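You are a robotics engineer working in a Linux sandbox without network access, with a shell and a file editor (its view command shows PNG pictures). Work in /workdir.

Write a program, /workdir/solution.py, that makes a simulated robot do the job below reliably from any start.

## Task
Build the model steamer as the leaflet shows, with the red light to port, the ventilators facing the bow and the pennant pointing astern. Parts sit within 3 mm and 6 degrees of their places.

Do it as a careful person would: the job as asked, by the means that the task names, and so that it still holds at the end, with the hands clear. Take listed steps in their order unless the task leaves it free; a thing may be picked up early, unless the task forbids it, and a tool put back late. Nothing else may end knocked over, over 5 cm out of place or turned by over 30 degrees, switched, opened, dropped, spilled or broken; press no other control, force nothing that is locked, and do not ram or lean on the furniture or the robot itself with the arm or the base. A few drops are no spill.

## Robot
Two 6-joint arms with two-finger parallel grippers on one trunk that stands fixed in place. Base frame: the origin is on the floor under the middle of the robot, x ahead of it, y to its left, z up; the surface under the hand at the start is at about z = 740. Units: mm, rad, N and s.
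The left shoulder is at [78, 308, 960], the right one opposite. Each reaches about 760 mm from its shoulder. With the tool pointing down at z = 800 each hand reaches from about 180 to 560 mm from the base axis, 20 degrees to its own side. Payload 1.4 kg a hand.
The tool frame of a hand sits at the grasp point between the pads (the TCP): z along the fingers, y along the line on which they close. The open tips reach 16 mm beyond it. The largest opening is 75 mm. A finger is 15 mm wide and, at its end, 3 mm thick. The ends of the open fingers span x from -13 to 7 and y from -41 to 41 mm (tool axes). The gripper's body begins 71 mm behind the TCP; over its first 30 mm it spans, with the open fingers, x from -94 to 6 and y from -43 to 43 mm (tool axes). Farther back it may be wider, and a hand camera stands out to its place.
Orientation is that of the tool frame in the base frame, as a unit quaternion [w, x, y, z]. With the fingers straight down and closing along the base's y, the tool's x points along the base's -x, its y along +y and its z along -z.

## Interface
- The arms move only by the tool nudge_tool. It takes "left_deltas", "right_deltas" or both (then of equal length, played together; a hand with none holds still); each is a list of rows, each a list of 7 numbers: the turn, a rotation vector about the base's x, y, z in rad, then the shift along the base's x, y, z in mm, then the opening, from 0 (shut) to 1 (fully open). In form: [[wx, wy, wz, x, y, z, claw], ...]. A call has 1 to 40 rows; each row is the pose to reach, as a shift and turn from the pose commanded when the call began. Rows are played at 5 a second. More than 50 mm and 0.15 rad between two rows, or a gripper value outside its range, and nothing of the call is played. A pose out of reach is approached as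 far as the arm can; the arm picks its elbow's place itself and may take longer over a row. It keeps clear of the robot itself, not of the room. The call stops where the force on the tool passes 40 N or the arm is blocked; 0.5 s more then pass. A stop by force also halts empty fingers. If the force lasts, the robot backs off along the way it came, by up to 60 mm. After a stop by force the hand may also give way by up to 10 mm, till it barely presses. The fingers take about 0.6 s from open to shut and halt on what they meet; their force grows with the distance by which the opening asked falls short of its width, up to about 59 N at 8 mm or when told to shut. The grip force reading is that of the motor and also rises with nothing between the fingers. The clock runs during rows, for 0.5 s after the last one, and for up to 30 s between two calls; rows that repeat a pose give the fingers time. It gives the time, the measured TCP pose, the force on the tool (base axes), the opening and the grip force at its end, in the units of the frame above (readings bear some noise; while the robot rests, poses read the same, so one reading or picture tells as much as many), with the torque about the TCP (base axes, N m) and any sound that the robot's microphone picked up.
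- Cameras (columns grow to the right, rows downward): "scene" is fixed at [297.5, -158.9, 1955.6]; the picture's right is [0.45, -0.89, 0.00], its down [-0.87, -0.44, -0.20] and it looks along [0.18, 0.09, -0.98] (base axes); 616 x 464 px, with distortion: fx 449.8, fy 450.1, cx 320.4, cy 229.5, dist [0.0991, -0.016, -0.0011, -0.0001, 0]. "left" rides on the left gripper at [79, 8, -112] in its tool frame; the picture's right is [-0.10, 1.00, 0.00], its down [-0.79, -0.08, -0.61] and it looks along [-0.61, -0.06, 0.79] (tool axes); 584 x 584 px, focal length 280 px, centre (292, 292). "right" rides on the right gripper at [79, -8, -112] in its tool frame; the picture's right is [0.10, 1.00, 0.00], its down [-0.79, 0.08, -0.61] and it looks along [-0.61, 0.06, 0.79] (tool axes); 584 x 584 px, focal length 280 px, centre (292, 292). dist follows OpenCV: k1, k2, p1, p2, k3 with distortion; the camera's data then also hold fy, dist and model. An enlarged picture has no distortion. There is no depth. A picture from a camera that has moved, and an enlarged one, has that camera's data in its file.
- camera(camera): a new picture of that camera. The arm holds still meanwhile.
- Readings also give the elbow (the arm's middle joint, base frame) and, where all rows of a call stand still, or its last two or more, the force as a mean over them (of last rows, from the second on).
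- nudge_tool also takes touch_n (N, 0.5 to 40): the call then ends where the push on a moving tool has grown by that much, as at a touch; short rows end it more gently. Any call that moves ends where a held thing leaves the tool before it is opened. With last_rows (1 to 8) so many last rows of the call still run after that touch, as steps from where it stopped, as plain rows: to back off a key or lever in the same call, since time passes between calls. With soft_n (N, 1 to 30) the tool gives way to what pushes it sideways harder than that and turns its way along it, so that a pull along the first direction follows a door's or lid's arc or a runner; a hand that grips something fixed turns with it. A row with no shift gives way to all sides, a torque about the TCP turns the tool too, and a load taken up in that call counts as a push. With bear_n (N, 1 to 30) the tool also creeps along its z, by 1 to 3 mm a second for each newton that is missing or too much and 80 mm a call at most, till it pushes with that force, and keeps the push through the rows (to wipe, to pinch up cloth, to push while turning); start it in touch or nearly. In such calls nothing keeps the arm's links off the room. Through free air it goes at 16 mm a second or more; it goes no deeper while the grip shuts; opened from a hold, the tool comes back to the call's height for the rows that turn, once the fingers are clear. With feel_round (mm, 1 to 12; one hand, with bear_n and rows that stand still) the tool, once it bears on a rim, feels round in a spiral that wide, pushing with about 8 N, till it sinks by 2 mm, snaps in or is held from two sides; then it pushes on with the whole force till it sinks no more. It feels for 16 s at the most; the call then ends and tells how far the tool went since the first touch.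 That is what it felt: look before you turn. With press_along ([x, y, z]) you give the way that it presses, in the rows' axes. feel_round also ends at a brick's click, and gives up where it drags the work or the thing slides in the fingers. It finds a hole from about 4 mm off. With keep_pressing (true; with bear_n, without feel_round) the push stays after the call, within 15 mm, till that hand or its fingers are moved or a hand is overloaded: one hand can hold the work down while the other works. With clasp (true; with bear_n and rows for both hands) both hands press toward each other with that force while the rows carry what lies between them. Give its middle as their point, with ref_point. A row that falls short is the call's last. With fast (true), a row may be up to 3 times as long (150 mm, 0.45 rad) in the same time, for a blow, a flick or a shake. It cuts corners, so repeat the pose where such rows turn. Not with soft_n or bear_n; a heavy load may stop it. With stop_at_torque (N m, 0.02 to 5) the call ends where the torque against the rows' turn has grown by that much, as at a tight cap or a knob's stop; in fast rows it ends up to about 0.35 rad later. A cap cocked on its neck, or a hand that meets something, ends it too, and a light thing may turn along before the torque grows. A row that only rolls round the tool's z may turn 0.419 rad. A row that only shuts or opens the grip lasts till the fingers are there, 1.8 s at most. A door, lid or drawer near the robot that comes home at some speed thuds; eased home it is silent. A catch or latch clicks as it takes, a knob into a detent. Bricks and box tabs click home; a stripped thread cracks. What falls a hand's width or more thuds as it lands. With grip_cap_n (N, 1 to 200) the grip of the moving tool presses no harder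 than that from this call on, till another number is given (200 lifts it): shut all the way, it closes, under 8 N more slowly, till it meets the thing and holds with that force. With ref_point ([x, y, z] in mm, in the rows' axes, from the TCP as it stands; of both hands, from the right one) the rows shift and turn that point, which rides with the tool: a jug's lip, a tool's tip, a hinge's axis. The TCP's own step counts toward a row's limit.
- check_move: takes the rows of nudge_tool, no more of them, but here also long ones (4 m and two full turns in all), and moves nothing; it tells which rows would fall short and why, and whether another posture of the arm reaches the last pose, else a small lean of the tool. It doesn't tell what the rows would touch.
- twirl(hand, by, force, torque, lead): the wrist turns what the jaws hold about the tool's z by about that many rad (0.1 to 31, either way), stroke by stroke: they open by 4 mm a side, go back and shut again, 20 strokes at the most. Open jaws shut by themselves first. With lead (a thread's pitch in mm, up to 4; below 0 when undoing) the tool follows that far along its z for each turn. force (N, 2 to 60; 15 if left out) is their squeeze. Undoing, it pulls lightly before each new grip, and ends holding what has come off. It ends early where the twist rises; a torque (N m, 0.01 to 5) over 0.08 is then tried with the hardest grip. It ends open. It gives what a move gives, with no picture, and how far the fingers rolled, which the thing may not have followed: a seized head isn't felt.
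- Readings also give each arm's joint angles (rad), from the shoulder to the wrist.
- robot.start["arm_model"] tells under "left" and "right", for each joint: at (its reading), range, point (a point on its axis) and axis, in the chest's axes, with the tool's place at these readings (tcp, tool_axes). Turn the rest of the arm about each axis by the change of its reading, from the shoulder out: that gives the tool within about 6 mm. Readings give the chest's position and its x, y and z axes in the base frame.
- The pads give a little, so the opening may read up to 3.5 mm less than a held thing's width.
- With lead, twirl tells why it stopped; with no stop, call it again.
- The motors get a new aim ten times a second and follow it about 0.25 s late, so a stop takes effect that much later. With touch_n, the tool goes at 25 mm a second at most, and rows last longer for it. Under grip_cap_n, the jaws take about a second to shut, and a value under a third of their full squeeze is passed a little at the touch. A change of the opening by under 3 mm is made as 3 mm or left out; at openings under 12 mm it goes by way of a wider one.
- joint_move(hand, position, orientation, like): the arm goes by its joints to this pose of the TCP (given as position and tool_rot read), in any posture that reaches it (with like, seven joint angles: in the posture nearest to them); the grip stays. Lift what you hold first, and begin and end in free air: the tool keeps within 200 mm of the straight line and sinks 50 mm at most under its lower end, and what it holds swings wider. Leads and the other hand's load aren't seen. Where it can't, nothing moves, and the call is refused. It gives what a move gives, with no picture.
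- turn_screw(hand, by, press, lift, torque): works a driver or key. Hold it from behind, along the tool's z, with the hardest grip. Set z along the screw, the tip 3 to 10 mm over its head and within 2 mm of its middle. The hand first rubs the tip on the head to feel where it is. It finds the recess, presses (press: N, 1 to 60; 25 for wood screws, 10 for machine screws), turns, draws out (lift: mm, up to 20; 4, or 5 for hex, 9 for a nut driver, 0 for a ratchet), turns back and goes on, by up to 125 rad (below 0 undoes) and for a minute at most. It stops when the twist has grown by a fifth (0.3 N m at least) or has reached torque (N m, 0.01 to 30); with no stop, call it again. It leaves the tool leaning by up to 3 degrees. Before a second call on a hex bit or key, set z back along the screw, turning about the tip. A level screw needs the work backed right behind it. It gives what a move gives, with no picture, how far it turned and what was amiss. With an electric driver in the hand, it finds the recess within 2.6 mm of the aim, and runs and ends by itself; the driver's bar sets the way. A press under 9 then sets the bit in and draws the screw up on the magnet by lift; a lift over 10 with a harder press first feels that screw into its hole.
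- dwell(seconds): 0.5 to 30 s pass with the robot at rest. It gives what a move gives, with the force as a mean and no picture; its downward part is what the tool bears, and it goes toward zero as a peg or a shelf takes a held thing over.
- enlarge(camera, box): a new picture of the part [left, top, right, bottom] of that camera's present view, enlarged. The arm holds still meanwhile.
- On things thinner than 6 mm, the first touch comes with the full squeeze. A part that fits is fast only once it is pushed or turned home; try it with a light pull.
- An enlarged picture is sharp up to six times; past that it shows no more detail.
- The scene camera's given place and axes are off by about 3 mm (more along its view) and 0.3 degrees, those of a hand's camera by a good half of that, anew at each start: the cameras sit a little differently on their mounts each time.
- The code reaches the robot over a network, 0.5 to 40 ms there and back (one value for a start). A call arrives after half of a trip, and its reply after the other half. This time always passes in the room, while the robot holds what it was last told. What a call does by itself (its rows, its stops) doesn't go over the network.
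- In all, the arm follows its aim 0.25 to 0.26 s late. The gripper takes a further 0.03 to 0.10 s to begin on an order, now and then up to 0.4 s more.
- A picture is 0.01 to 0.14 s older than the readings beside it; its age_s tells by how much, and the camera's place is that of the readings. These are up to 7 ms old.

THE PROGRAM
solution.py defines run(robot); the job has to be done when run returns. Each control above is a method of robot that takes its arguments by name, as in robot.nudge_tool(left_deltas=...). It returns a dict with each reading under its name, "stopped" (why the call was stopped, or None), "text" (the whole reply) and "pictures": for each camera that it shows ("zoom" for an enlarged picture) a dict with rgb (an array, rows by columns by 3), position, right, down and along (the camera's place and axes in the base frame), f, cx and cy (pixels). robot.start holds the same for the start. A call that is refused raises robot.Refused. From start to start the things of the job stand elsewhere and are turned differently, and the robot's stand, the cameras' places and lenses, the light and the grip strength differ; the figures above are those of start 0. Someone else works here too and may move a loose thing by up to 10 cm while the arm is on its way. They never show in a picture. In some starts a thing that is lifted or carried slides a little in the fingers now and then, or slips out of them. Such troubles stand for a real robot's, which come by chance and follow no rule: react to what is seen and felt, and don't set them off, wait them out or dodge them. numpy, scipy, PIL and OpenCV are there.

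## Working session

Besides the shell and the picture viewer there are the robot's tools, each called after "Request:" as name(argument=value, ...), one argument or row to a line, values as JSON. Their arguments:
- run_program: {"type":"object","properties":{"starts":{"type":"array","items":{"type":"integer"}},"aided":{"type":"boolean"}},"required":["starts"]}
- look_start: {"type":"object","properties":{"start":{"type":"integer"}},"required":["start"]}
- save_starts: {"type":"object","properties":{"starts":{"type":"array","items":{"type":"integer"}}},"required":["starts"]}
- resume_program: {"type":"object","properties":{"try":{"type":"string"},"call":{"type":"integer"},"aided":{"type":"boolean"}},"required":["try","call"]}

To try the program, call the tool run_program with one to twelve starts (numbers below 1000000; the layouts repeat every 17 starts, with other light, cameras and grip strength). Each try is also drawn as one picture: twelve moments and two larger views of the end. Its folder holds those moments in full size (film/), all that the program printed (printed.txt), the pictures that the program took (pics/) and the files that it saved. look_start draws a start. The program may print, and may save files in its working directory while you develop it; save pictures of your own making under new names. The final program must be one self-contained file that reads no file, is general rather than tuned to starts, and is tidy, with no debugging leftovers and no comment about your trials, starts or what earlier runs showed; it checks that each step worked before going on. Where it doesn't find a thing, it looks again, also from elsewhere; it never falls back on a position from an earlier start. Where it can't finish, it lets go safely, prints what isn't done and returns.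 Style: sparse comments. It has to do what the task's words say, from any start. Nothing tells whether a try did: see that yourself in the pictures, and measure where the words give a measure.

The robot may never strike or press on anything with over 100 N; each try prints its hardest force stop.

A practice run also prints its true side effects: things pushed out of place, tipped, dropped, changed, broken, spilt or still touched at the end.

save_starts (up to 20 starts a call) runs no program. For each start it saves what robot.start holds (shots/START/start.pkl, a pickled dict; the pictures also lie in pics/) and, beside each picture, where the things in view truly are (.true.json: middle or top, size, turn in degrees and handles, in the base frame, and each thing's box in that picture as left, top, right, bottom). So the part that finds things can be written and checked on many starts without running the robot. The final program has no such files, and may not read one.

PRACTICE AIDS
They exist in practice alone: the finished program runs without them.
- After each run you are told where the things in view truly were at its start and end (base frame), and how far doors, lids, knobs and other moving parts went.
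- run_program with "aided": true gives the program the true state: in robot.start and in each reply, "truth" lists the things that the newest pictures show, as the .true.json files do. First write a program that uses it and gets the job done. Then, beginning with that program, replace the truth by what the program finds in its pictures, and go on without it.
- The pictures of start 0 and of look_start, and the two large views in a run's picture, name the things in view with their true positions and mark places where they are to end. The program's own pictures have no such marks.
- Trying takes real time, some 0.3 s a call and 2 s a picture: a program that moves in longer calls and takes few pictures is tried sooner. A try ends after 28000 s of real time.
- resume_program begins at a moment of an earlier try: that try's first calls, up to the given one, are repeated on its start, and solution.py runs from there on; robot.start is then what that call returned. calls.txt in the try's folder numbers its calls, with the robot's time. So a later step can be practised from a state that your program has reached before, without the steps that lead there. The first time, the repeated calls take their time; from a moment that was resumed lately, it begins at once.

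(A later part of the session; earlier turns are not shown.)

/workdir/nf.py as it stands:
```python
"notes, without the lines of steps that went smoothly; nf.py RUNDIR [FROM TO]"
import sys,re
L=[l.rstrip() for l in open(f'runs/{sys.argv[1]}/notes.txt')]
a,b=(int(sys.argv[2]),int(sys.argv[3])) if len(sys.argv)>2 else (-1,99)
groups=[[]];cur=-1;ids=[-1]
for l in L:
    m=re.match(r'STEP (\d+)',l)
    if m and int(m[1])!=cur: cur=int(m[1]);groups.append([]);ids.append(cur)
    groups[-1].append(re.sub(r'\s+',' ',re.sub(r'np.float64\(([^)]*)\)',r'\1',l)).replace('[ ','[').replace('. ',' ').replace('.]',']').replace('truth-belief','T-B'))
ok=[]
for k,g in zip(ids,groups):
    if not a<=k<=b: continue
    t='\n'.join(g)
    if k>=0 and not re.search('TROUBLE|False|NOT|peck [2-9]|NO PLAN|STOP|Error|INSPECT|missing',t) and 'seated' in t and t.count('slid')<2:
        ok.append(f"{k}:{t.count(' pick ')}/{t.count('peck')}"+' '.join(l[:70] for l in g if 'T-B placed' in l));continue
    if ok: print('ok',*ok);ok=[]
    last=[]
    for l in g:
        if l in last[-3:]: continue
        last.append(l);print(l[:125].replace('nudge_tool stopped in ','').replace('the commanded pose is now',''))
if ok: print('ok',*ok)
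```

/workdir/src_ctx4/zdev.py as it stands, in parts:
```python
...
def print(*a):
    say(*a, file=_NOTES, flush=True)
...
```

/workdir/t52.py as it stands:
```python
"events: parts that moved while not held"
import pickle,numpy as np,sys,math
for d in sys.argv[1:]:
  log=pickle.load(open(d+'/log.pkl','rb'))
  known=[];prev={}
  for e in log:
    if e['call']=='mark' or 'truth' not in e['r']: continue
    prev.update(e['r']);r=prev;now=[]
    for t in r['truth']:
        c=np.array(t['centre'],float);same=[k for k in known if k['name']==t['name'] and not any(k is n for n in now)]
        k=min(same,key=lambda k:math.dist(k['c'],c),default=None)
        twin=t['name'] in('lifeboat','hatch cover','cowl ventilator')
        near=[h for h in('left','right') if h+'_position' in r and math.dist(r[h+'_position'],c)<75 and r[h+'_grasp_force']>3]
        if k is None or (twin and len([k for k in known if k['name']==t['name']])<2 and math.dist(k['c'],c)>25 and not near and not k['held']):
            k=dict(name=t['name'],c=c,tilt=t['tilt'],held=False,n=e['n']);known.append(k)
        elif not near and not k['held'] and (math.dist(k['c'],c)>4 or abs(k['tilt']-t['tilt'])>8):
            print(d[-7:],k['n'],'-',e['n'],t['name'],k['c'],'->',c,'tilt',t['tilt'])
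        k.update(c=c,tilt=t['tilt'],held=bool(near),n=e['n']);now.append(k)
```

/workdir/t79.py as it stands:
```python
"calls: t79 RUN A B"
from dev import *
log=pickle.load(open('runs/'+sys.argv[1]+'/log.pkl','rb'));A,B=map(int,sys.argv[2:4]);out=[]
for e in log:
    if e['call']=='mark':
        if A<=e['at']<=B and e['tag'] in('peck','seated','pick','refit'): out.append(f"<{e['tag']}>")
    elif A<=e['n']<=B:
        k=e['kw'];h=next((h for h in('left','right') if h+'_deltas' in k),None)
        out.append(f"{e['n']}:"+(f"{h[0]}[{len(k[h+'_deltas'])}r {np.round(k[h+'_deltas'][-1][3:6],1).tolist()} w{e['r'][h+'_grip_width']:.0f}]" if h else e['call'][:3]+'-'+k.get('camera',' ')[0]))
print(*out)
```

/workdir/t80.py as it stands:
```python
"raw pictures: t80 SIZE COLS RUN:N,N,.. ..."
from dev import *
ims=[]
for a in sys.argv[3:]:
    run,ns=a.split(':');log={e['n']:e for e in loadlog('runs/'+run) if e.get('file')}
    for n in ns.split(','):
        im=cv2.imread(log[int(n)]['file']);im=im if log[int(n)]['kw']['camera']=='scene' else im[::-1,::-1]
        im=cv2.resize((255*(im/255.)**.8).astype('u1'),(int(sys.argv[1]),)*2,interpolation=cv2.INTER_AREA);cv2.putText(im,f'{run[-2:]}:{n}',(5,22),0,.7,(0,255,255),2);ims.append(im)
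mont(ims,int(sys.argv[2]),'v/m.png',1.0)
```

```bash
cd /workdir; export OMP_NUM_THREADS=1 OPENBLAS_NUM_THREADS=1; python3 nf.py 027_start110 | head -70 | cut -c1-200; python3 t52.py runs/027_start110 | head -20
```

```text
ship [624.87 16.99 750 ] -90.1 0.74
fingers left 0.82 [-0.98 -1.57 1.37]
fingers right 0.76 [-0.96 0.73 0.41]
survey: missing []
 T-B survey wheelhouse [-5.5 -8.3 -0.8] dyaw 90 tilt 0/0 at [-378 -150 19]
STEP 0 n 44 pick saloon l w56 t24>66 ln-0 e110/113 fr20/20 c23 ->[-121 -240 75]t90
 STOP 53 row 8 (left hand): the held thing left the tool;  the measured one
TROUBLE 53 the arm stopped short: stopped in row 8 (left hand): the held thing left the tool;  the m
look_around: missing []
STEP 0 n 64 pick saloon l w56 t36>54 ln0 e102/120 fr15/20 c25 ->[-121 -240 75]t90
STEP 0 n 73 hold saloon l w56 t54>54 ln-0 e119/119 fr20/20 c2 ->[-121 -240 75]t90
STEP 0 n 81 pick saloon l w63 t42>52 ln24 e92/57 fr20/8 c16
STEP 0 n 92 hold saloon l w63 t53>53 ln24 e57/57 fr9/9 c6
 peck 0 n1 lead 39.5 land [-0.3 -0.3] rot [-0 0.2 -0.1] h 46 -> [-0.5 -0.6 21.7]
 in drop 8.0 h 6.7 seen [0 -0.2 0 0.4 0.1 7.6]
 seated saloon sup 0.67 n 391 v2 [-0.1 0.2 -0.2 -0.2 -0.7 -0 ]
ok 1:1/1 2:3/1 3:1/1
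STEP 4 n 227 pick lifeboat l w20 t56>55 ln32 e85/53 fr12/6 c26
 held? 0.22 344
TROUBLE 239 the lifeboat sticks, or cannot be made out in the fingers
STEP 4 n 239 pick lifeboat l w21 t39>39 ln-32 e78/47 fr13/4 c27
STEP 4 n 249 hold lifeboat l w19 t37>37 ln-30 e47/47 fr4/4 c12
 peck 0 n2 lead 7 land [-0.2 -0 ] rot [-0 -0.4 0.6] h 13 -> [-0 -0.7 4.6]
 peck 1 n2 lead 7 land [0.3 -0.3] rot [-0.2 -0.1 0.9] h 17 -> [-0.7 0 2.1]
 in drop 2 h 2.1 seen [-0.3 2.2 0.3 0.4 0.6 0.1]
 seated lifeboat sup 0.83 n 372 v2 [-0.5 0.6 -0.3 -0.1 0.1 -0.1]
ok 5:1/1
STEP 6 n 304 pick ventilator r w18 t42>42 ln0 e78/58 fr20/12 c25 ->[17 -38 117]t0
STEP 6 n 315 hold ventilator r w17 t44>44 ln2 e65/65 fr12/12 c3 ->[17 -38 117]t0
 peck 0 n4 lead 10 land [0.1 0.7] rot [-0.4 -0.8 0.2] h 20 -> [-0.7 0 0.5]
 lost? 0.42 6 0.44
 in drop 0.0 h 0.5 seen [-1.3 0.9 -2.1 0.4 0.4 1 ]
STEP 6 n 334 pick ventilator r w19 t72>72 ln0 e93/62 fr12/4 c16
STEP 6 n 344 hold ventilator r w18 t72>72 ln3 e59/59 fr8/8 c9
 slid [-2.59 5.48 -1.22 1.03 -0.47 -3.09]
STEP 6 n 348 hold ventilator r w18 t74>74 ln4 e65/65 fr8/8 c10
 slid [4.97 -0.17 1.27 0.05 0.06 0.09]
STEP 6 n 352 hold ventilator r w18 t74>74 ln3 e58/58 fr8/8 c11
 peck 0 n1 lead 10 land [0.4 -0 ] rot [0.5 0.4 0.4] h 18 -> [-0.9 0.4 1.9]
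 in drop 5 h 1.9 seen [0.9 1.4 2 -0.2 0.3 1.6]
 seated ventilator sup 0.83 n 145 v2 [-0.3 -0.4 -2.3 0.3 0 0.2]
 T-B placed ventilator [0.4 0 0.7] dyaw -4 tilt 0/0 at [18 38 140]
STEP 7 n 370 pick ventilator r w15 t54>54 ln0 e71/70 fr20/12 c5
STEP 7 n 380 hold ventilator r w15 t54>54 ln1 e70/70 fr12/12 c2
 peck 0 n1 lead 10 land [-0.3 0.5] rot [-0.2 -0.9 -0.4] h 17 -> [1.6 1.3 9.8]
 peck 1 n3 lead 10 land [0.1 -0.4] rot [-0.8 -0.6 -0.3] h 16 -> [0.7 -0.9 8.9]
 peck 2 n3 lead 10 land [1.4 -0.2] rot [-0.6 -1.2 -0.1] h 22 -> [2.5 0.2 10.1]
 T-B hover ventilator [0.5 -0.8 1 ] dyaw -3 tilt 0/1 at [17 -38 158]
 peck 3 n2 lead 10 land [-1.2 0.2] rot [-0.3 1 1.4] h 18 -> [-1.2 0.2 0.9]
 in drop 0.0 h 0.9 seen [-2.2 0.5 -23.3 0.1 -0.7 0.5]
 seated ventilator sup 0.79 n 316 v2 [-0 0.1 -0.8 -0 -0.2 0.1]
STEP 8 n 416 pick red light l w14 t7>6 ln-4 e39/63 fr6/9 c58 ->[112 -246 6]t90
 changed [2.81 5.05 -0.23 0.61 -0.74 0.3 ]
STEP 8 n 420 pick red light l w13 t12>78 ln0 e43/54 fr2/9 c55 ->[110 -10 91]t0
STEP 8 n 432 hold red light l w13 t80>80 ln0 e72/72 fr3/3 c13 ->[110 -10 91]t0
STEP 8 n 442 pick red light r w13 t66>66 ln0 e102/49 fr12/0 c27
 lost? 0.38 5 0.39
STEP 8 n 452 hold red light r w12 t66>66 ln3 e58/58 fr0/0 c21
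 lost? 0.22 9 0.23
 orient 0.22 1608 9 False
TROUBLE 455 the ship cannot be made out
STEP 8 n 457 hold red light r w12 t66>66 ln3 e58/58 fr0/0 c21
 lost? 0.22 6 0.21
 orient 0.22 1589 6 False
TROUBLE 460 the ship cannot be made out
STEP 8 n 462 hold red light r w12 t66>0 ln-0 e54/78 fr0/20 c25 ->[308 -139 8]t66
STEP 8 n 470 pick red light r w14 t7>72 ln8 e90/63 fr20/0 c26
 changed [21.97 10.02 -2.05 13.65 -1.83 -7.92]
STEP 8 n 473 pick red light r w14 t25>66 ln-3 e58/41 fr2/0 c42
STEP 8 n 485 hold red light r w12 t25>24 ln-0 e58/77 fr0/8 c74 ->[84 -247 6]t90
tart110 441 - 442 boat deck [630.  25. 881.] -> [757.  23. 785.] tilt 101
tart110 441 - 442 wheelhouse [630. -38. 887.] -> [799. -26. 758.] tilt 159
tart110 441 - 442 funnel [630.  12. 917.] -> [805.  14. 752.] tilt 90
tart110 441 - 442 cowl ventilator [668.   3. 890.] -> [924.  14. 747.] tilt 88
tart110 441 - 442 lifeboat [668.  72. 879.] -> [897.  -1. 749.] tilt 78
tart110 441 - 442 cowl ventilator [592.   3. 890.] -> [758.  -1. 749.] tilt 95
tart110 441 - 442 lifeboat [593.  73. 879.] -> [772.  68. 751.] tilt 180Traceback (most recent call last):
  File "/workdir/nf.py", line 20, in <module>
    last.append(l);print(l[:125].replace('nudge_tool stopped in ','').replace('the commanded pose is now',''))
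                   ~~~~~^^^^^^^^^^^^^^^^^^^^^^^^^^^^^^^^^^^^^^^^^^^^^^^^^^^^^^^^^^^^^^^^^^^^^^^^^^^^^^^^^^^^^^
BrokenPipeError: [Errno 32] Broken pipe
```

```bash
cd /workdir; export OMP_NUM_THREADS=1 OPENBLAS_NUM_THREADS=1; python3 t79.py 027_start110 430 448; python3 - <<'E'
import pickle,numpy as np
np.set_printoptions(suppress=True,precision=1,linewidth=200)
log=pickle.load(open('runs/027_start110/log.pkl','rb'))
for e in log:
    if e['call']=='mark' or not 432<=e['n']<=447: continue
    r=e['r']
    if e['call'] in('nudge_tool','joint_move'):
        h='left' if 'left_deltas' in e['kw'] else 'right'
        print(e['n'],h[0],r['t'],r[h+'_position'],r[h+'_ft_force'],np.degrees(r[h+'_joint angles']).round(),r[h+'_elbow'],r.get('stopped'),r.get('sound'),[t['centre'] for t in r.get('truth',[]) if t['name']=='boat deck'])
E
python3 t80.py 440 4 027_start110:434,435,437,445
```

```text
430:l[9r [0.6, 0.7, 24.8] w12] 431:cam-l 432:enl-l 433:l[24r [168.4, -12.1, 184.0] w12] 434:l[11r [92.2, 111.3, -97.1] w12] 435:cam-l 436:enl-l 437:l[7r [-1.4, -1.5, -17.2] w12] 438:l[4r [-1.7, -3.2, 0.5] w12] 439:l[7r [-1.0, 0.2, -7.3] w12] 440:l[1r [0.0, 0.0, 0.0] w17] 441:l[16r [-44.1, 5.7, 8.5] w17] 442:l[28r [-130.4, 507.2, 190.2] w75] 443:r[20r [137.9, 321.0, -169.9] w26] 444:cam-r 445:enl-r <refit> 446:r[7r [17.5, 3.4, -7.3] w26] 447:r[4r [1.1, -3.3, 0.0] w26] 448:r[9r [22.1, 2.2, -9.8] w26]
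433 l 745.4 [515.5, -203.1, 987.0] [2.2, -1.7, 0.3] [ 56.  55.   0.  52.   6. 115. -34.] [193.1, 105.1, 1113.0] None None [[630.0, 25.0, 881.0]]
434 l 748.4 [610.5, -89.2, 878.1] [2.6, -3.0, -1.8] [ 43.  61.   0.  72. -31. 126.   6.] [242.2, 128.0, 1088.9] None None [[630.0, 25.0, 881.0]]
437 l 751.3 [609.9, -88.8, 859.3] [-0.5, -0.5, -1.5] [ 43.  63.   0.  72. -34. 127.   6.] [246.1, 124.1, 1078.8] None None [[630.0, 25.0, 881.0]]
438 l 752.7 [607.4, -93.8, 860.9] [1.1, -0.1, 1.0] [ 44.  63.   0.  72. -35. 127.   6.] [245.1, 123.1, 1079.1] None None [[630.0, 25.0, 881.0]]
439 l 754.6 [606.7, -93.2, 855.4] [1.1, -0.9, -0.4] [ 44.  64.   0.  72. -35. 127.   6.] [244.9, 122.0, 1077.1] None None [[630.0, 25.0, 881.0]]
440 l 755.9 [606.4, -93.5, 855.1] [0.4, -0.2, 0.1] [ 44.  64.   0.  72. -35. 127.   6.] [245.1, 122.0, 1076.1] None None [[630.0, 25.0, 881.0]]
441 l 759.6 [561.9, -86.8, 858.1] [-0.7, 1.2, -0.6] [ 47.  56.   0.  87. -41. 129.   7.] [224.1, 124.9, 1105.9] None None [[630.0, 25.0, 881.0]]
442 l 766.2 [430.4, 419.5, 1053.1] [-1.6, -4.1, -2.0] [-38.  13.   0.  88.  63.  24. -70.] [122.1, 347.8, 1216.9] None None [[757.0, 23.0, 785.0]]
443 r 770.9 [568.8, -97.3, 881.0] [2.0, 0.3, -1.4] [ 26.  32.   0. 113. -31. 107.   5.] [204.1, -229.1, 1183.1] None None [[757.0, 23.0, 785.0]]
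446 r 788.2 [585.8, -92.0, 875.3] [-1.0, 0.0, -0.3] [ 26.  36.   0. 109. -31. 106.   5.] [217.1, -223.1, 1174.0] None None [[757.0, 23.0, 785.0]]
447 r 789.5 [586.7, -94.8, 875.4] [3.2, 0.9, -1.7] [ 26.  36.   0. 109. -31. 106.   4.] [217.0, -223.9, 1173.9] None None [[757.0, 23.0, 785.0]]Traceback (most recent call last):
  File "/workdir/t80.py", line 7, in <module>
    im=cv2.imread(log[int(n)]['file']);im=im if log[int(n)]['kw']['camera']=='scene' else im[::-1,::-1]
                  ~~~^^^^^^^^
KeyError: 434
```

View /workdir/v/m.png

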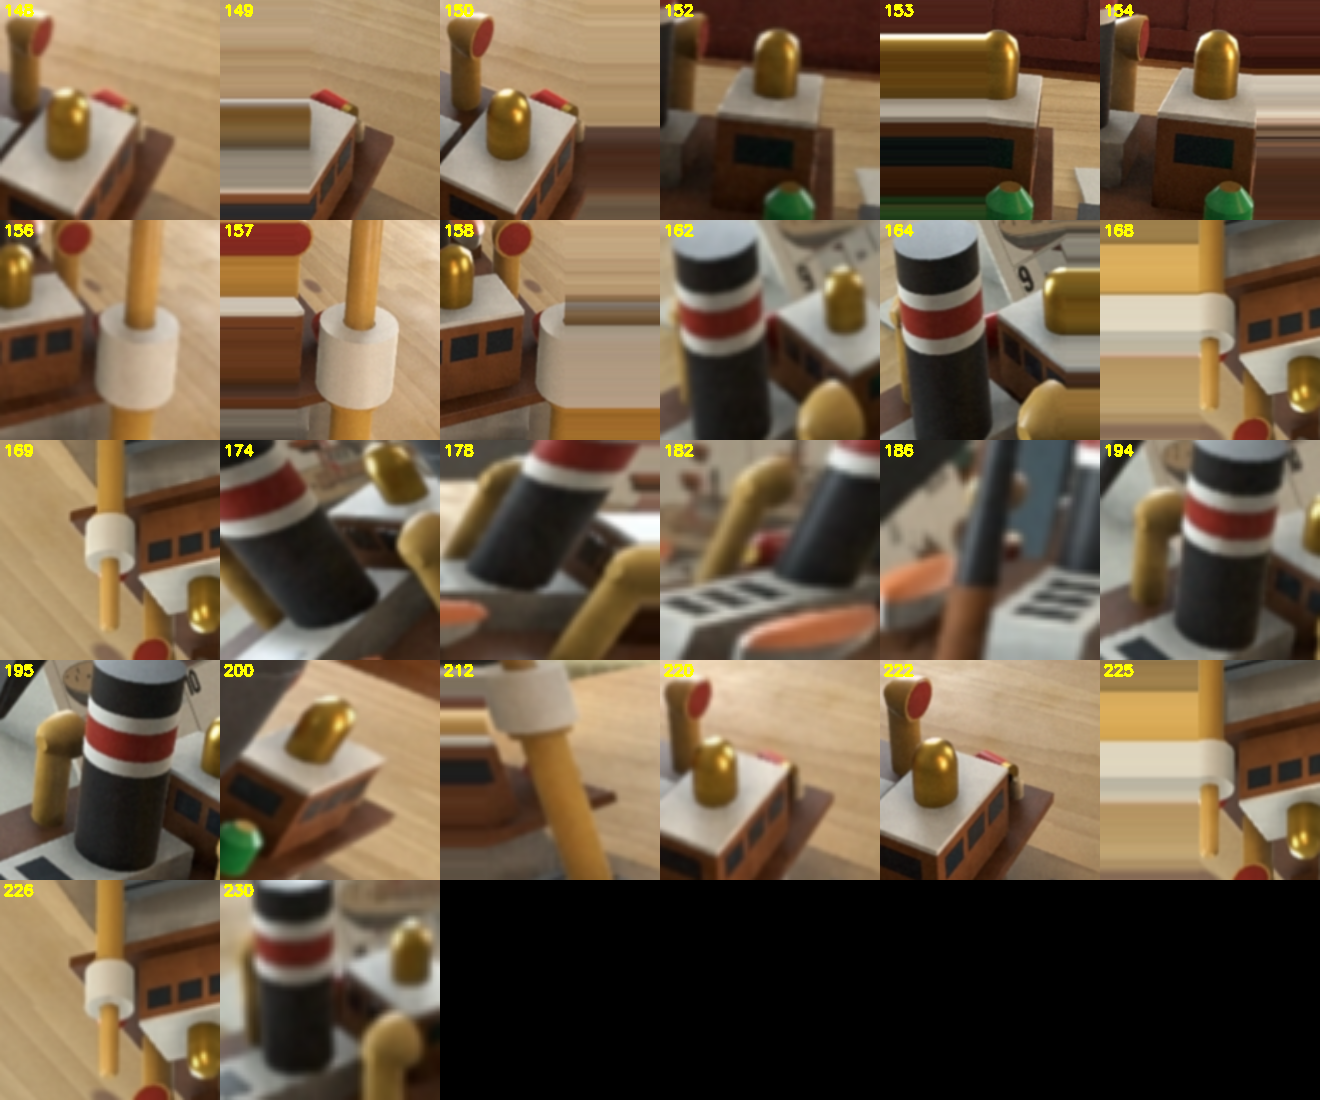

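```bash
cd /workdir && ls runs | tail -20 && ls src && wc -c src/*.py
```

```text
023_start51
023_start56
023_start60
023_start61
023_start63
023_start67
024_start70
024_start74
024_start75
024_start79
024_start81
024_start82
025_start82
026_start82
027_start100
027_start102
027_start103
027_start105
027_start106
027_start110
a_math.py
b_shape.py
c_kit.py
d_see.py
e_arm.py
f_hand.py
g_site.py
h_find.py
i_search.py
j_plan.py
k_act.py
l_job.py
zdev.py
  2039 src/a_math.py
  5738 src/b_shape.py
 10825 src/c_kit.py
  9954 src/d_see.py
 16197 src/e_arm.py
 10665 src/f_hand.py
  9139 src/g_site.py
  6680 src/h_find.py
 16975 src/i_search.py
 14416 src/j_plan.py
 23120 src/k_act.py
 11114 src/l_job.py
  4147 src/zdev.py
141009 total
```

```bash
cd /workdir && export OMP_NUM_THREADS=1 OPENBLAS_NUM_THREADS=1 && python3 nf.py 027_start110 395 460 | cut -c1-260 | tail -50; cat t74.py
```

```text
"what is nearest to the arm at a call: t74 RUN HAND N..."
from dev import *
d='runs/'+sys.argv[1];log=loadlog(d);site=Site(NS(start=start_of(0)));arm=site.arms[sys.argv[2]=='r']
for n in map(int,sys.argv[3:]):
    moment(site,log,n);e=next(e for e in log if e.get('n')==n);arm.read(e['r']);T=arm.pose();print(n,'q',(arm.q/DEG).round(),'tcp',T[:3,3].round(),'z',T[:3,2])
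    _,pts,axes=chain(arm.q+arm.bent(arm.q));pts=apply(arm.base(),pts);print(' elbow',pts[2].round(),'wrist',pts[3].round(),'knuckle',pts[4].round(),'camera',arm.camera()[:3,3].round())
    H=site.hand.points(arm.width)
    for nm,s,B in [('slip',site.slipway,site.ship)]+[(p.name,p.shape,p.T) for p in site.lying()]:
        dist=s.distance(apply(inv(B)@T,H),60);P=apply(B,s.edge)
        seg=lambda a,b: norm(P-(a+np.clip((P-a)@(b-a)/((b-a)@(b-a)),0,1)[:,None]*(b-a)),axis=1).min()
        if dist.min()<40 or min(seg(pts[2],pts[3]),seg(pts[3],pts[4]))<90:
            Q=apply(inv(T),P);back=Q[Q[:,2]<-57];k=norm(back[:,:2]-(-44,0),axis=1).argmin() if len(back) else None
            print('  ',nm,'hand',dist.min().round(1),'at',H[dist.argmin()].round(),'forearm',seg(pts[2],pts[3]).round(),'link',seg(pts[3],pts[4]).round(),'nearest behind',back[k].round() if k is not None else '')
```

```bash
cd /workdir && cat src/g_site.py src/f_hand.py
```

```text
# ---------------------------------------------------------------- what stands on the table, and moving among it


class Part:
    def __init__(self, name, kind, T):
        self.name, self.kind, self.shape, self.T = name, kind, kind.shape, T
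        self.step, self.refusals, self.changes, self.witness = None, 0, 0, []

    def middle(self):
        return apply(self.T, self.shape.centre)


class Site:
    """The ship, the parts and the two arms."""

    def __init__(self, robot):
        self.robot, self.hand, self.kinds, self.likes = robot, Hand(), make_kinds(), colour_likes()
        self.slipway, self.belly, self.easel = Shape(slipway(), 1.2), Shape(belly(), 8), Shape(easel(), 20)
        self.unknown = Shape([(box(-600, 600, -300, 300, 0, 85), 'dark'), (box(200, 380, -270, -210, 0, 160), 'dark')], 50)
        self.ship_parts, self.deck_fittings = Shape(trim(), 8), Shape(slipway()[1:-3] + slipway()[-1:], 8)
        self.arms = [Arm(robot, hand, self.hand) for hand in ('left', 'right')]
        self.arms[0].mate, self.arms[1].mate = self.arms[::-1]
        self.ship, self.parts, self.former, self.surveyed = None, [], [], False
        self.overviews = [self.overview(robot.start['pictures']['scene'])]
        self.scene, self.surveys, self.mislaid, self.struck, self.pinches, self.handled = None, 0, [], {}, {}, set()
        self.failed, self.stopovers = {name: [] for name in self.kinds}, dict.fromkeys(self.kinds, 0)
        watch(self)  #D

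    def overview(self, data):
        """A picture of the fixed camera that knows where the arms hide the table."""
        pic = Picture(data)
        pic.hand = [(shape, inv(pic.T) @ T, margin) for arm in self.arms for shape, T, margin in arm.links(arm.q)]
        return pic

    def grasps(self, part):
        """The ways to pinch a part; those like ones that have failed cost more."""
        if part.name not in self.pinches:
            self.pinches[part.name] = find_grasps(part.kind, self.hand)
        rough = rough_grasps(part.kind, self.hand, part.T) if part.T[2, 2] < 0.98 and part in self.lying() else []
        grasps = Grasps(self.pinches[part.name] + rough)
        for T in self.failed[part.name]:
            unlike = norm(grasps.T[:, None, :3, :3] - part.kind.same[:, :3, :3] @ T[:3, :3], axis=(2, 3)).min(1)
            grasps.cost += 3 * np.exp(-(unlike / 0.3) ** 2)
        return grasps

    def carrier(self, step):
        """The shape and the pose of what a step's part sits on."""
        name = LEAFLET[step][1]
        if name is None:
            return self.slipway, self.ship
        return next(((p.shape, p.T) for p in self.parts if p.name == name and p.step is not None), None)

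    def seat(self, step):
        _, _, offset, turn, _ = LEAFLET[step]
        return self.carrier(step)[1] @ pose(offset, rz(turn * DEG))

    def sockets(self, name):
        """The pegs and holes that take a part: their poses, their depths and whose they are."""
        family = next((names for names in (RACK_HOLES, ('red light', 'green light')) if name in names), [name])
        taken = [part.step for part in self.parts]
        found = [(self.seat(k), row[4], row[0]) for k, row in enumerate(LEAFLET) if row[0] in family and self.carrier(k) and k not in taken]
        found += [(self.ship @ pose(hole), 20, owner) for owner, hole in RACK_HOLES.items() if owner in family]
        return [(T, lead, owner) for T, lead, owner in found if owner != 'flagstaff' or name == owner]

    def strike_off(self, part):
        """Gives up a part's place; it has to be looked for."""
        self.parts = [p for p in self.parts if p is not part]
        self.mislaid.append((part.name, part.middle()))
        self.struck.setdefault(part.name, []).append(part.middle())

    def fixtures(self):
        return [(self.slipway, self.ship), *[(p.shape, p.T) for p in self.parts if p.step is not None]]

    def lying(self, but=None):
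        held = [arm.held for arm in self.arms]
        return [p for p in self.parts if p is not but and p not in held]

    def room(self, but=None, surveyed=False, step=None):
        if self.ship is None:
            return Room([])
        fast = [self.slipway, self.easel] + [self.unknown] * (not (self.surveyed or surveyed))
        return Room([*[(shape, self.ship) for shape in fast], *[(p.shape, p.T) for p in self.lying(but)]],
                    None if step is None else (but.shape, self.seat(step)))

    def blockers(self, but=(), fixtures=True):
        """All that may hide something from a camera."""
        bodies = [(p.shape, p.T, 0.5) for p in self.lying() if p not in but and (fixtures or p.step is None)]
        bodies += [(self.belly, self.ship, 0.0)] + [(self.slipway, self.ship, -0.3)] * fixtures
        return bodies + [(arm.held.shape, arm.pose() @ arm.grip, 1.0) for arm in self.arms if arm.held and arm.held not in but]

    def carried(self, arm, width):
        points = self.hand.points(width)
        if arm.held:
            points = np.vstack([points, apply(arm.grip, thinned(arm.held.shape.edge, 6.0))])
        return points

    def way(self, arm, goal, room, points):
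        """The shortest way to joint angles that keeps the points clear of everything, and how much room it lacks."""
        def margins(qs):
            Ts = np.array([arm.pose(q) for q in qs])
            return Ts, np.c_[room.clearance(Ts, points), self.hand.from_trunk(Ts) / 4, room.above(arm.limb(qs)) / 4]

        def lack(qs):
            Ts, have = margins(qs)
            gone = norm(Ts[:, None, :3, 3] - ends[:, :3, 3], axis=2)
            return (np.minimum((19, 0, 0), (at_ends - (1.6, 1, 1) + 0.2 * gone[..., None]).min(1)) - have).max(1)
        nodes = np.array([arm.q, goal])
        ends, at_ends = margins(nodes)
        rng = np.random.default_rng(0)
        eased = [shifted(T @ pose((0, 0, -back)), UP * rise) for T in ends for back in (0, 35, 80) for rise in (0, 35, 80, 150)]
        folds = np.array([(0, -7, 0, 0, 0, 0), (0, -18, 0, 0, 0, 0), (0, -24, 20, 0, 0, 0), (0, -40, 25, 0, 0, 0)]) * DEG
        strays = nodes[0] + rng.random((30, 1)) * (goal - arm.q) + rng.normal((0, -25, 0, 0, 0, 0), 18, (30, 6)) * DEG
        more = np.vstack([arm.solve(np.array(eased)), (nodes[:, None] + folds).reshape(-1, 6), strays])
        more = more[(leeway(more) > 0) & (norm(more[:, None] - nodes, axis=2).min(1) > DEG)]
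        nodes = np.vstack([nodes, more[lack(more) < 8]])
        costs, lacks = norm(nodes[:, None] - nodes, axis=2) + 0.05, {}
        while True:
            before, path = dijkstra(costs, False, 1, True)[1], [0]
            while path[-1] != 1:
                path.append(before[path[-1]])
            legs = [(min(leg), max(leg)) for leg in zip(path, path[1:])]
            if all(leg in lacks for leg in legs):
                return nodes[path[1:]], max(lacks[leg] for leg in legs)
            for i, j in set(legs) - set(lacks):
                lacks[i, j] = short = max(0, lack(np.array(arm.rows(nodes[[i, j]], 12.0))).max()) if len(lacks) < 400 else 99
                costs[i, j] = costs[j, i] = costs[i, j] + 0.1 * short + 0.03 * short ** 2

    def travel(self, arm, goal, room, opening=None):
        if np.isnan(goal).any():
            raise Trouble('out of reach')
        if not arm.in_step or np.abs(arm.q - arm.aim).max() > 3 * DEG:
            arm.jump(np.clip(arm.q, LOWEST, HIGHEST))
        via, lack = self.way(arm, goal, room, self.carried(arm, max(opening or 0, arm.width)))
        note('  travel lack', round(lack, 1), len(via)) if lack > 2 else 0  #D
        if lack > 14:
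            raise Trouble('no free way')
        arm.follow(via, opening=opening)

    def park(self, arm, angles=ASIDE):
        if np.abs(arm.q - arm.posture(angles)).max() > 5 * DEG:
            self.travel(arm, arm.posture(angles), self.room(), None if arm.held else OPEN)

    def viewpoint(self, arm, target, distance, room, tilt=15, turn=0, wanted=()):
        """Joint angles that show the target from about that far, with the tool about so tilted and turned; wanted points are in sight."""
        radial = math.atan2(*(target - arm.foot[:3, 3])[1::-1])
        sight = unit(np.array([-0.2, 0, 1]))
        options = np.array(list(itertools.product((0.55, 0.7, 0.85, 1, 1.2, 1.4), range(-30, 61, 10), range(-100, 101, 20))))
        Ts = np.array([tool(target, radial + b * DEG, a * DEG) @ pose(-arm.mount[:3, 3] - sight * distance * k)
                       for k, a, b in options])
        qs = arm.solve(Ts)
        cost = 6 * np.abs(options[:, 0] - 1) + np.abs(options[:, 1] - tilt) / 15 + np.abs(options[:, 2] - turn) / 30
        good = np.flatnonzero((leeway(qs) > 3) & (np.hypot(*(Ts[:, :2, 3] - arm.foot[:2, 3]).T) > 150) & (Ts[:, 0, 3] > 190))
        good = good[(room.clearance(Ts[good], self.carried(arm, OPEN)) > 19) & (room.above(arm.limb(qs[good])) > 10)] if len(good) else good
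        if not len(good):
            raise Trouble('no place to look from')
        for i in good if len(wanted) else ():
            cost[i] -= 16 * unhidden((Ts[i] @ arm.mount)[:3, 3], wanted, self.blockers()).mean()
        return qs[good[cost[good].argmin()]]


# ---------------------------------------------------------------- the hand, free space and grasps


class Hand:
    """The gripper's shape in tool axes."""

    def __init__(self):
        rings = [[(x, y, z) for x in (front, back) for y in (0, thick)] for z, front, back, thick in
                 ((16, 6.2, -5.3, 2.8), (1.6, 7.2, -18, 4.7), (-13.4, 8.2, -27.3, 6.7), (-40, 11, -44, 14.4))]
        blade = [np.array(a + b) for a, b in zip(rings, rings[1:])]
        root = [(x, y, z) for x, z, thick in ((11, -57, 19.5), (-60, -57, 19.5), (-60, -31, 13)) for y in (0, thick)]
        solids = [*blade[:2], np.array(rings[2] + root), box(-92, -58, 0, 24, -60, -41)]
        self.fingers, self.blades = ([Shape([(s * (1, side, 1), 'dark') for s in some], step) for side in (1, -1)]
                                     for some, step in ((solids, 1.2), (blade, 0.5)))
        for shape in self.blades:
            shape.length[(np.abs(shape.along[:, 2]) < 0.05) & (shape.edge[:, 2] < 15)] = 0
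        palm = [(box(-94, 6, -43, 43, -101, -57), 'dark'), (rod(31, -200, -101, -44, 0, 12), 'dark')]
        self.palm = Shape(palm, 2.5)
        self.body = Shape([*palm, (box(70, 102, -24, 24, -138, -106), 'dark'), (box(-14, 72, -12, 12, -132, -116), 'dark')], 2.5)
        self.link = Shape([(rod(66, -50, 295, n=10), 'dark')], 40)
        finger = np.vstack([self.fingers[0].points, self.fingers[0].edge, self.fingers[0].skin])
        low = finger[:, 2] > -8
        self.tip = thinned(finger[low], 3.0)
        self.finger = np.vstack([self.tip, thinned(finger[~low], 8.0)])
        self.rest = thinned(np.vstack([self.body.points, self.body.edge, self.body.skin]), 14.0)

    def points(self, width):
        finger = self.finger + (0, width / 2, 0)
        return np.vstack([finger, finger * (1, -1, 1), self.rest])

    def corners(self, width):
        finger = self.fingers[0].points + (0, width / 2, 0)
        return np.vstack([finger, finger * (1, -1, 1), self.body.points])

    def from_trunk(self, Ts):
        """How far the hand, at each pose, stays ahead of the space that the robot keeps free around itself."""
        return (Ts[:, 0, :3] @ self.body.points.T).min(1) + Ts[:, 0, 3] - 150 + np.maximum(np.abs(Ts[:, 1, 3]) - 420, 0)

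    def bodies(self, T, width, margin=0.0):
        fingers = [(f, T @ pose((0, s * width / 2, 0)), margin) for f, s in zip(self.fingers, (1, -1))]
        return [*fingers, (self.palm, T, margin)]

    @staticmethod
    def pad_depth(x, z):
        """How far inside the outline of a finger a point lies."""
        return np.minimum(np.minimum(7.2 - x - 0.07 * z, 16 - z),
                          np.minimum(0.75 * (x + 5.3) - 0.66 * (z - 16), 0.85 * (x + 18) - 0.53 * (z - 1.6)))


class Room:
    """The heights of all that stands on the table, also swollen by several margins."""

    CELL, CORNER, SIZE = 1.5, np.array([60.0, -800.0]), (720, 1066)
    SWELL = (0, 1, 2, 3, 5, 8, 13)

    def __init__(self, bodies, seated=None):
        """Whatever a seated (shape, pose) slides over is left out."""
        heights = np.full(self.SIZE, MAT_TOP - MAT_THICK, np.float32)
        for shape, T in bodies:
            for points, planes in zip(shape.solids, shape.planes):
                self.add(heights, apply(T, points), planes @ inv(T))
        if seated:
            shape, T = seated
            covered = np.zeros(self.SIZE, np.float32)
            self.add(covered, apply(T, shape.solids[0]), shape.planes[0] @ inv(T))
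            heights[covered > 0] = np.minimum(heights[covered > 0], T[2, 3])
        self.heights, self.levels = heights, []
        for more in np.diff((0, *self.SWELL)):
            y, x = np.mgrid[-more:more + 1, -more:more + 1]
            heights = cv2.dilate(heights, (np.hypot(x, y) < more + 0.5).astype(np.uint8))
            self.levels.append(heights.ravel())

    def add(self, heights, points, planes):
        low = np.clip((points[:, :2].min(0) - self.CORNER) / self.CELL - 1, 0, self.SIZE).astype(int)
        high = np.clip((points[:, :2].max(0) - self.CORNER) / self.CELL + 2, 0, self.SIZE).astype(int)
        x, y = (self.CORNER[k] + self.CELL * np.arange(low[k], high[k]) for k in (0, 1))
        top, bottom = np.full((len(x), len(y)), points[:, 2].max()), -np.inf
        for a, b, c, d in planes:
            z = (0.4 * math.hypot(a, b) - d - a * x[:, None] - b * y) / (c if abs(c) > 1e-4 else 1e-4)
            top, bottom = (np.minimum(top, z), bottom) if c > -1e-4 else (top, np.maximum(bottom, z))
        patch = heights[low[0]:high[0], low[1]:high[1]]
        patch[:] = np.maximum(patch, np.where(top >= bottom, top, 0))

    def cells(self, P):
        i = np.clip((P[..., 0] - self.CORNER[0]) / self.CELL + 0.5, 0, self.SIZE[0] - 1).astype(np.int32)
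        j = np.clip((P[..., 1] - self.CORNER[1]) / self.CELL + 0.5, 0, self.SIZE[1] - 1).astype(np.int32)
        return i * self.SIZE[1] + j

    def hit(self, eye, ray, above):
        """Where a ray first comes within a height of what stands below it."""
        P = eye + np.outer(np.arange(40, 1500, 1.5), unit(ray))
        below = P[:, 2] < self.heights.ravel()[self.cells(P)] + above
        return P[below.argmax() if below.any() else -1]

    def above(self, P):
        """For each set of points, their least height above whatever stands near them."""
        return (P[..., 2] - self.levels[-1][self.cells(P)]).min(-1)

    def clearance(self, Ts, points, steep=1.0):
        """The free margin around points carried at each pose, up to 19.5 mm; room beneath counts steep times."""
        out = np.empty(len(Ts))
        points = points.astype(np.float32)
        for first in range(0, len(Ts), 200):
            T = Ts[first:first + 200].astype(np.float32)
            P = points @ T[:, :3, :3].transpose(0, 2, 1) + T[:, None, :3, 3]
            cells = self.cells(P)
            out[first:first + 200] = np.max([np.minimum(max(n * self.CELL, 0.5), steep * (P[..., 2] - level[cells]).min(1))
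                                             for n, level in zip(self.SWELL, self.levels)], 0)
        return out


class Grasps:
    """Ways to pinch a part: the tool's poses in the part's axes, the widths, and a cost for flimsiness."""

    def __init__(self, found):
        self.T, self.width, self.cost = (np.array(column) for column in zip(*found))

    def only(self, chosen):
        return Grasps(zip(self.T[chosen], self.width[chosen], self.cost[chosen]))

    def snagging(self, hand, shape, drop):
        """For each grasp, whether the part meets the opened fingers as it drops."""
        P = (thinned(shape.edge, 3.0) - UP * drop - self.T[:, None, :3, 3]) @ self.T[:, :3, :3]
        outside = np.abs(P[..., 1]) - self.width[:, None] / 2
        return ((outside > 3) & (outside < 14) & (hand.pad_depth(P[..., 0], P[..., 2]) > -1)).any(1)


def judge_pinch(P, mass_centre, hand, most_skew):
    """The middle, the width and the cost of pinching points P, given in tool axes; None if that is unsound."""
    depth = hand.pad_depth(P[:, 0], P[:, 2])
    inner, near = P[depth > 0.3], P[depth > -2.2]
    if len(inner) < 10:
        return None
    low, high = inner[:, 1].min(), inner[:, 1].max()
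    middle, width = (low + high) / 2, high - low
    beyond = max(low - near[:, 1].min(), near[:, 1].max() - high)
    if beyond > 1.8 or width < 4:
        return None
    one, other = inner[inner[:, 1] < low + 0.5][:, ::2], inner[inner[:, 1] > high - 0.5][:, ::2]
    skew = norm(np.maximum(np.maximum(one.min(0) - other.max(0), other.min(0) - one.max(0)), 0)) / width
    behind = P[P[:, 2] < -36][::3] - (0, middle, 0)
    if skew > most_skew or len(behind) and hand.body.distance(behind, 6.0).min() < 6:
        return None
    patch = norm(one.std(0)) + norm(other.std(0))
    contact = (one.mean(0) + other.mean(0)) / 2
    overhang, margin = norm(contact - mass_centre[::2]), hand.pad_depth(*contact)
    return middle, width, (6 * skew + (3 + overhang / 8) / (1 + patch) + 4 * max(0, 1 - margin / (7 if width < 8 else 4.5)) + beyond
                           + max(0, width - 60) / 6)


def would_spin(P, axis, hand):
    """Whether pinching points P, given in tool axes, turns them about an axis (point, direction)."""
    P = P[hand.pad_depth(P[:, 0], P[:, 2]) > -2]
    one, other = (np.ptp(apply(twist(np.r_[axis[1] * a * DEG, 0, 0, 0], axis[0]), P)[:, 1]) for a in (12, -12))
    return abs(one - other) > 1


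def pinches(kind, hand, turns, anchors, up):
    """For each turn of the hand (with its cost and the skew that it may have): the soundest pinch, and sound ones that keep the hand far off."""
    pad_spots = np.array([(0.5, 0, 12), (-4, 0, 10), (0, 0, 8), (-9, 0, 4), (-1.5, 0, 3), (-4, 0, -2), (2.8, 0, 12), (3, 0, 6),
                          *[(0.5, 0, 13.8)] * (kind.widest < 8)])
    surface = thinned(np.vstack([kind.shape.edge, kind.shape.skin]), max(0.8, kind.shape.radius / 45))
    found = []
    for R, extra, most_skew in turns:
        turned, sound = surface @ R, []
        for anchor in anchors @ R:
            close = turned[(norm((turned - anchor)[:, ::2], axis=1) < 45) | (turned[:, 2] < anchor[2] - 30)]
            for origin in anchor - pad_spots:
                grasp = judge_pinch(close - origin, kind.mass_centre @ R - origin, hand, most_skew)
                if grasp and grasp[1] < kind.widest and not (kind.spins and would_spin(close - origin, (-origin, R[2]), hand)):
                    sound.append((pose(R @ (origin + (0, grasp[0], 0)), R), grasp[1], grasp[2] + extra))
        likings = [(0, 0, 0), 0.15 * up, 0.8 * up, 3 * up, -0.3 * R[:, 2], -0.5 * up * np.sign(R[:, 2] @ up)] if sound else []
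        found += [sound[i] for i in {np.argmin([cost - T[:3, 3] @ liking for T, _, cost in sound]) for liking in likings}]
    return found


def find_grasps(kind, hand):
    """Pinches across the part's sides."""
    pitches = [*range(-168, -100, 12), *range(-96, 97, 6), *range(108, 181, 12)]
    turns = [(rz(turn * DEG) @ rx(lean * DEG) @ ry(math.pi - pitch * DEG), abs(lean) / 4 + (lean / 14) ** 2, 0.3 if lean else 0.1)
             for turn, lean, pitch in itertools.product(kind.pinch_turns, kind.leans, pitches) if not lean or -40 < pitch < 80]
    return pinches(kind, hand, turns, kind.pinch_at, UP)


def rough_grasps(kind, hand, T):
    """Level pinches from all sides of a part that has fallen over; it may turn as the fingers shut."""
    turns = [(T[:3, :3].T @ tool((0, 0, 0), yaw * DEG, pitch * DEG)[:3, :3], 4.0, 0.75)
             for yaw in range(0, 360, 10) for pitch in range(-24, 55, 12)]
    return pinches(kind, hand, turns, np.array([kind.mass_centre, kind.shape.centre + 1.2 * T[2, :3]]), T[2, :3])
```

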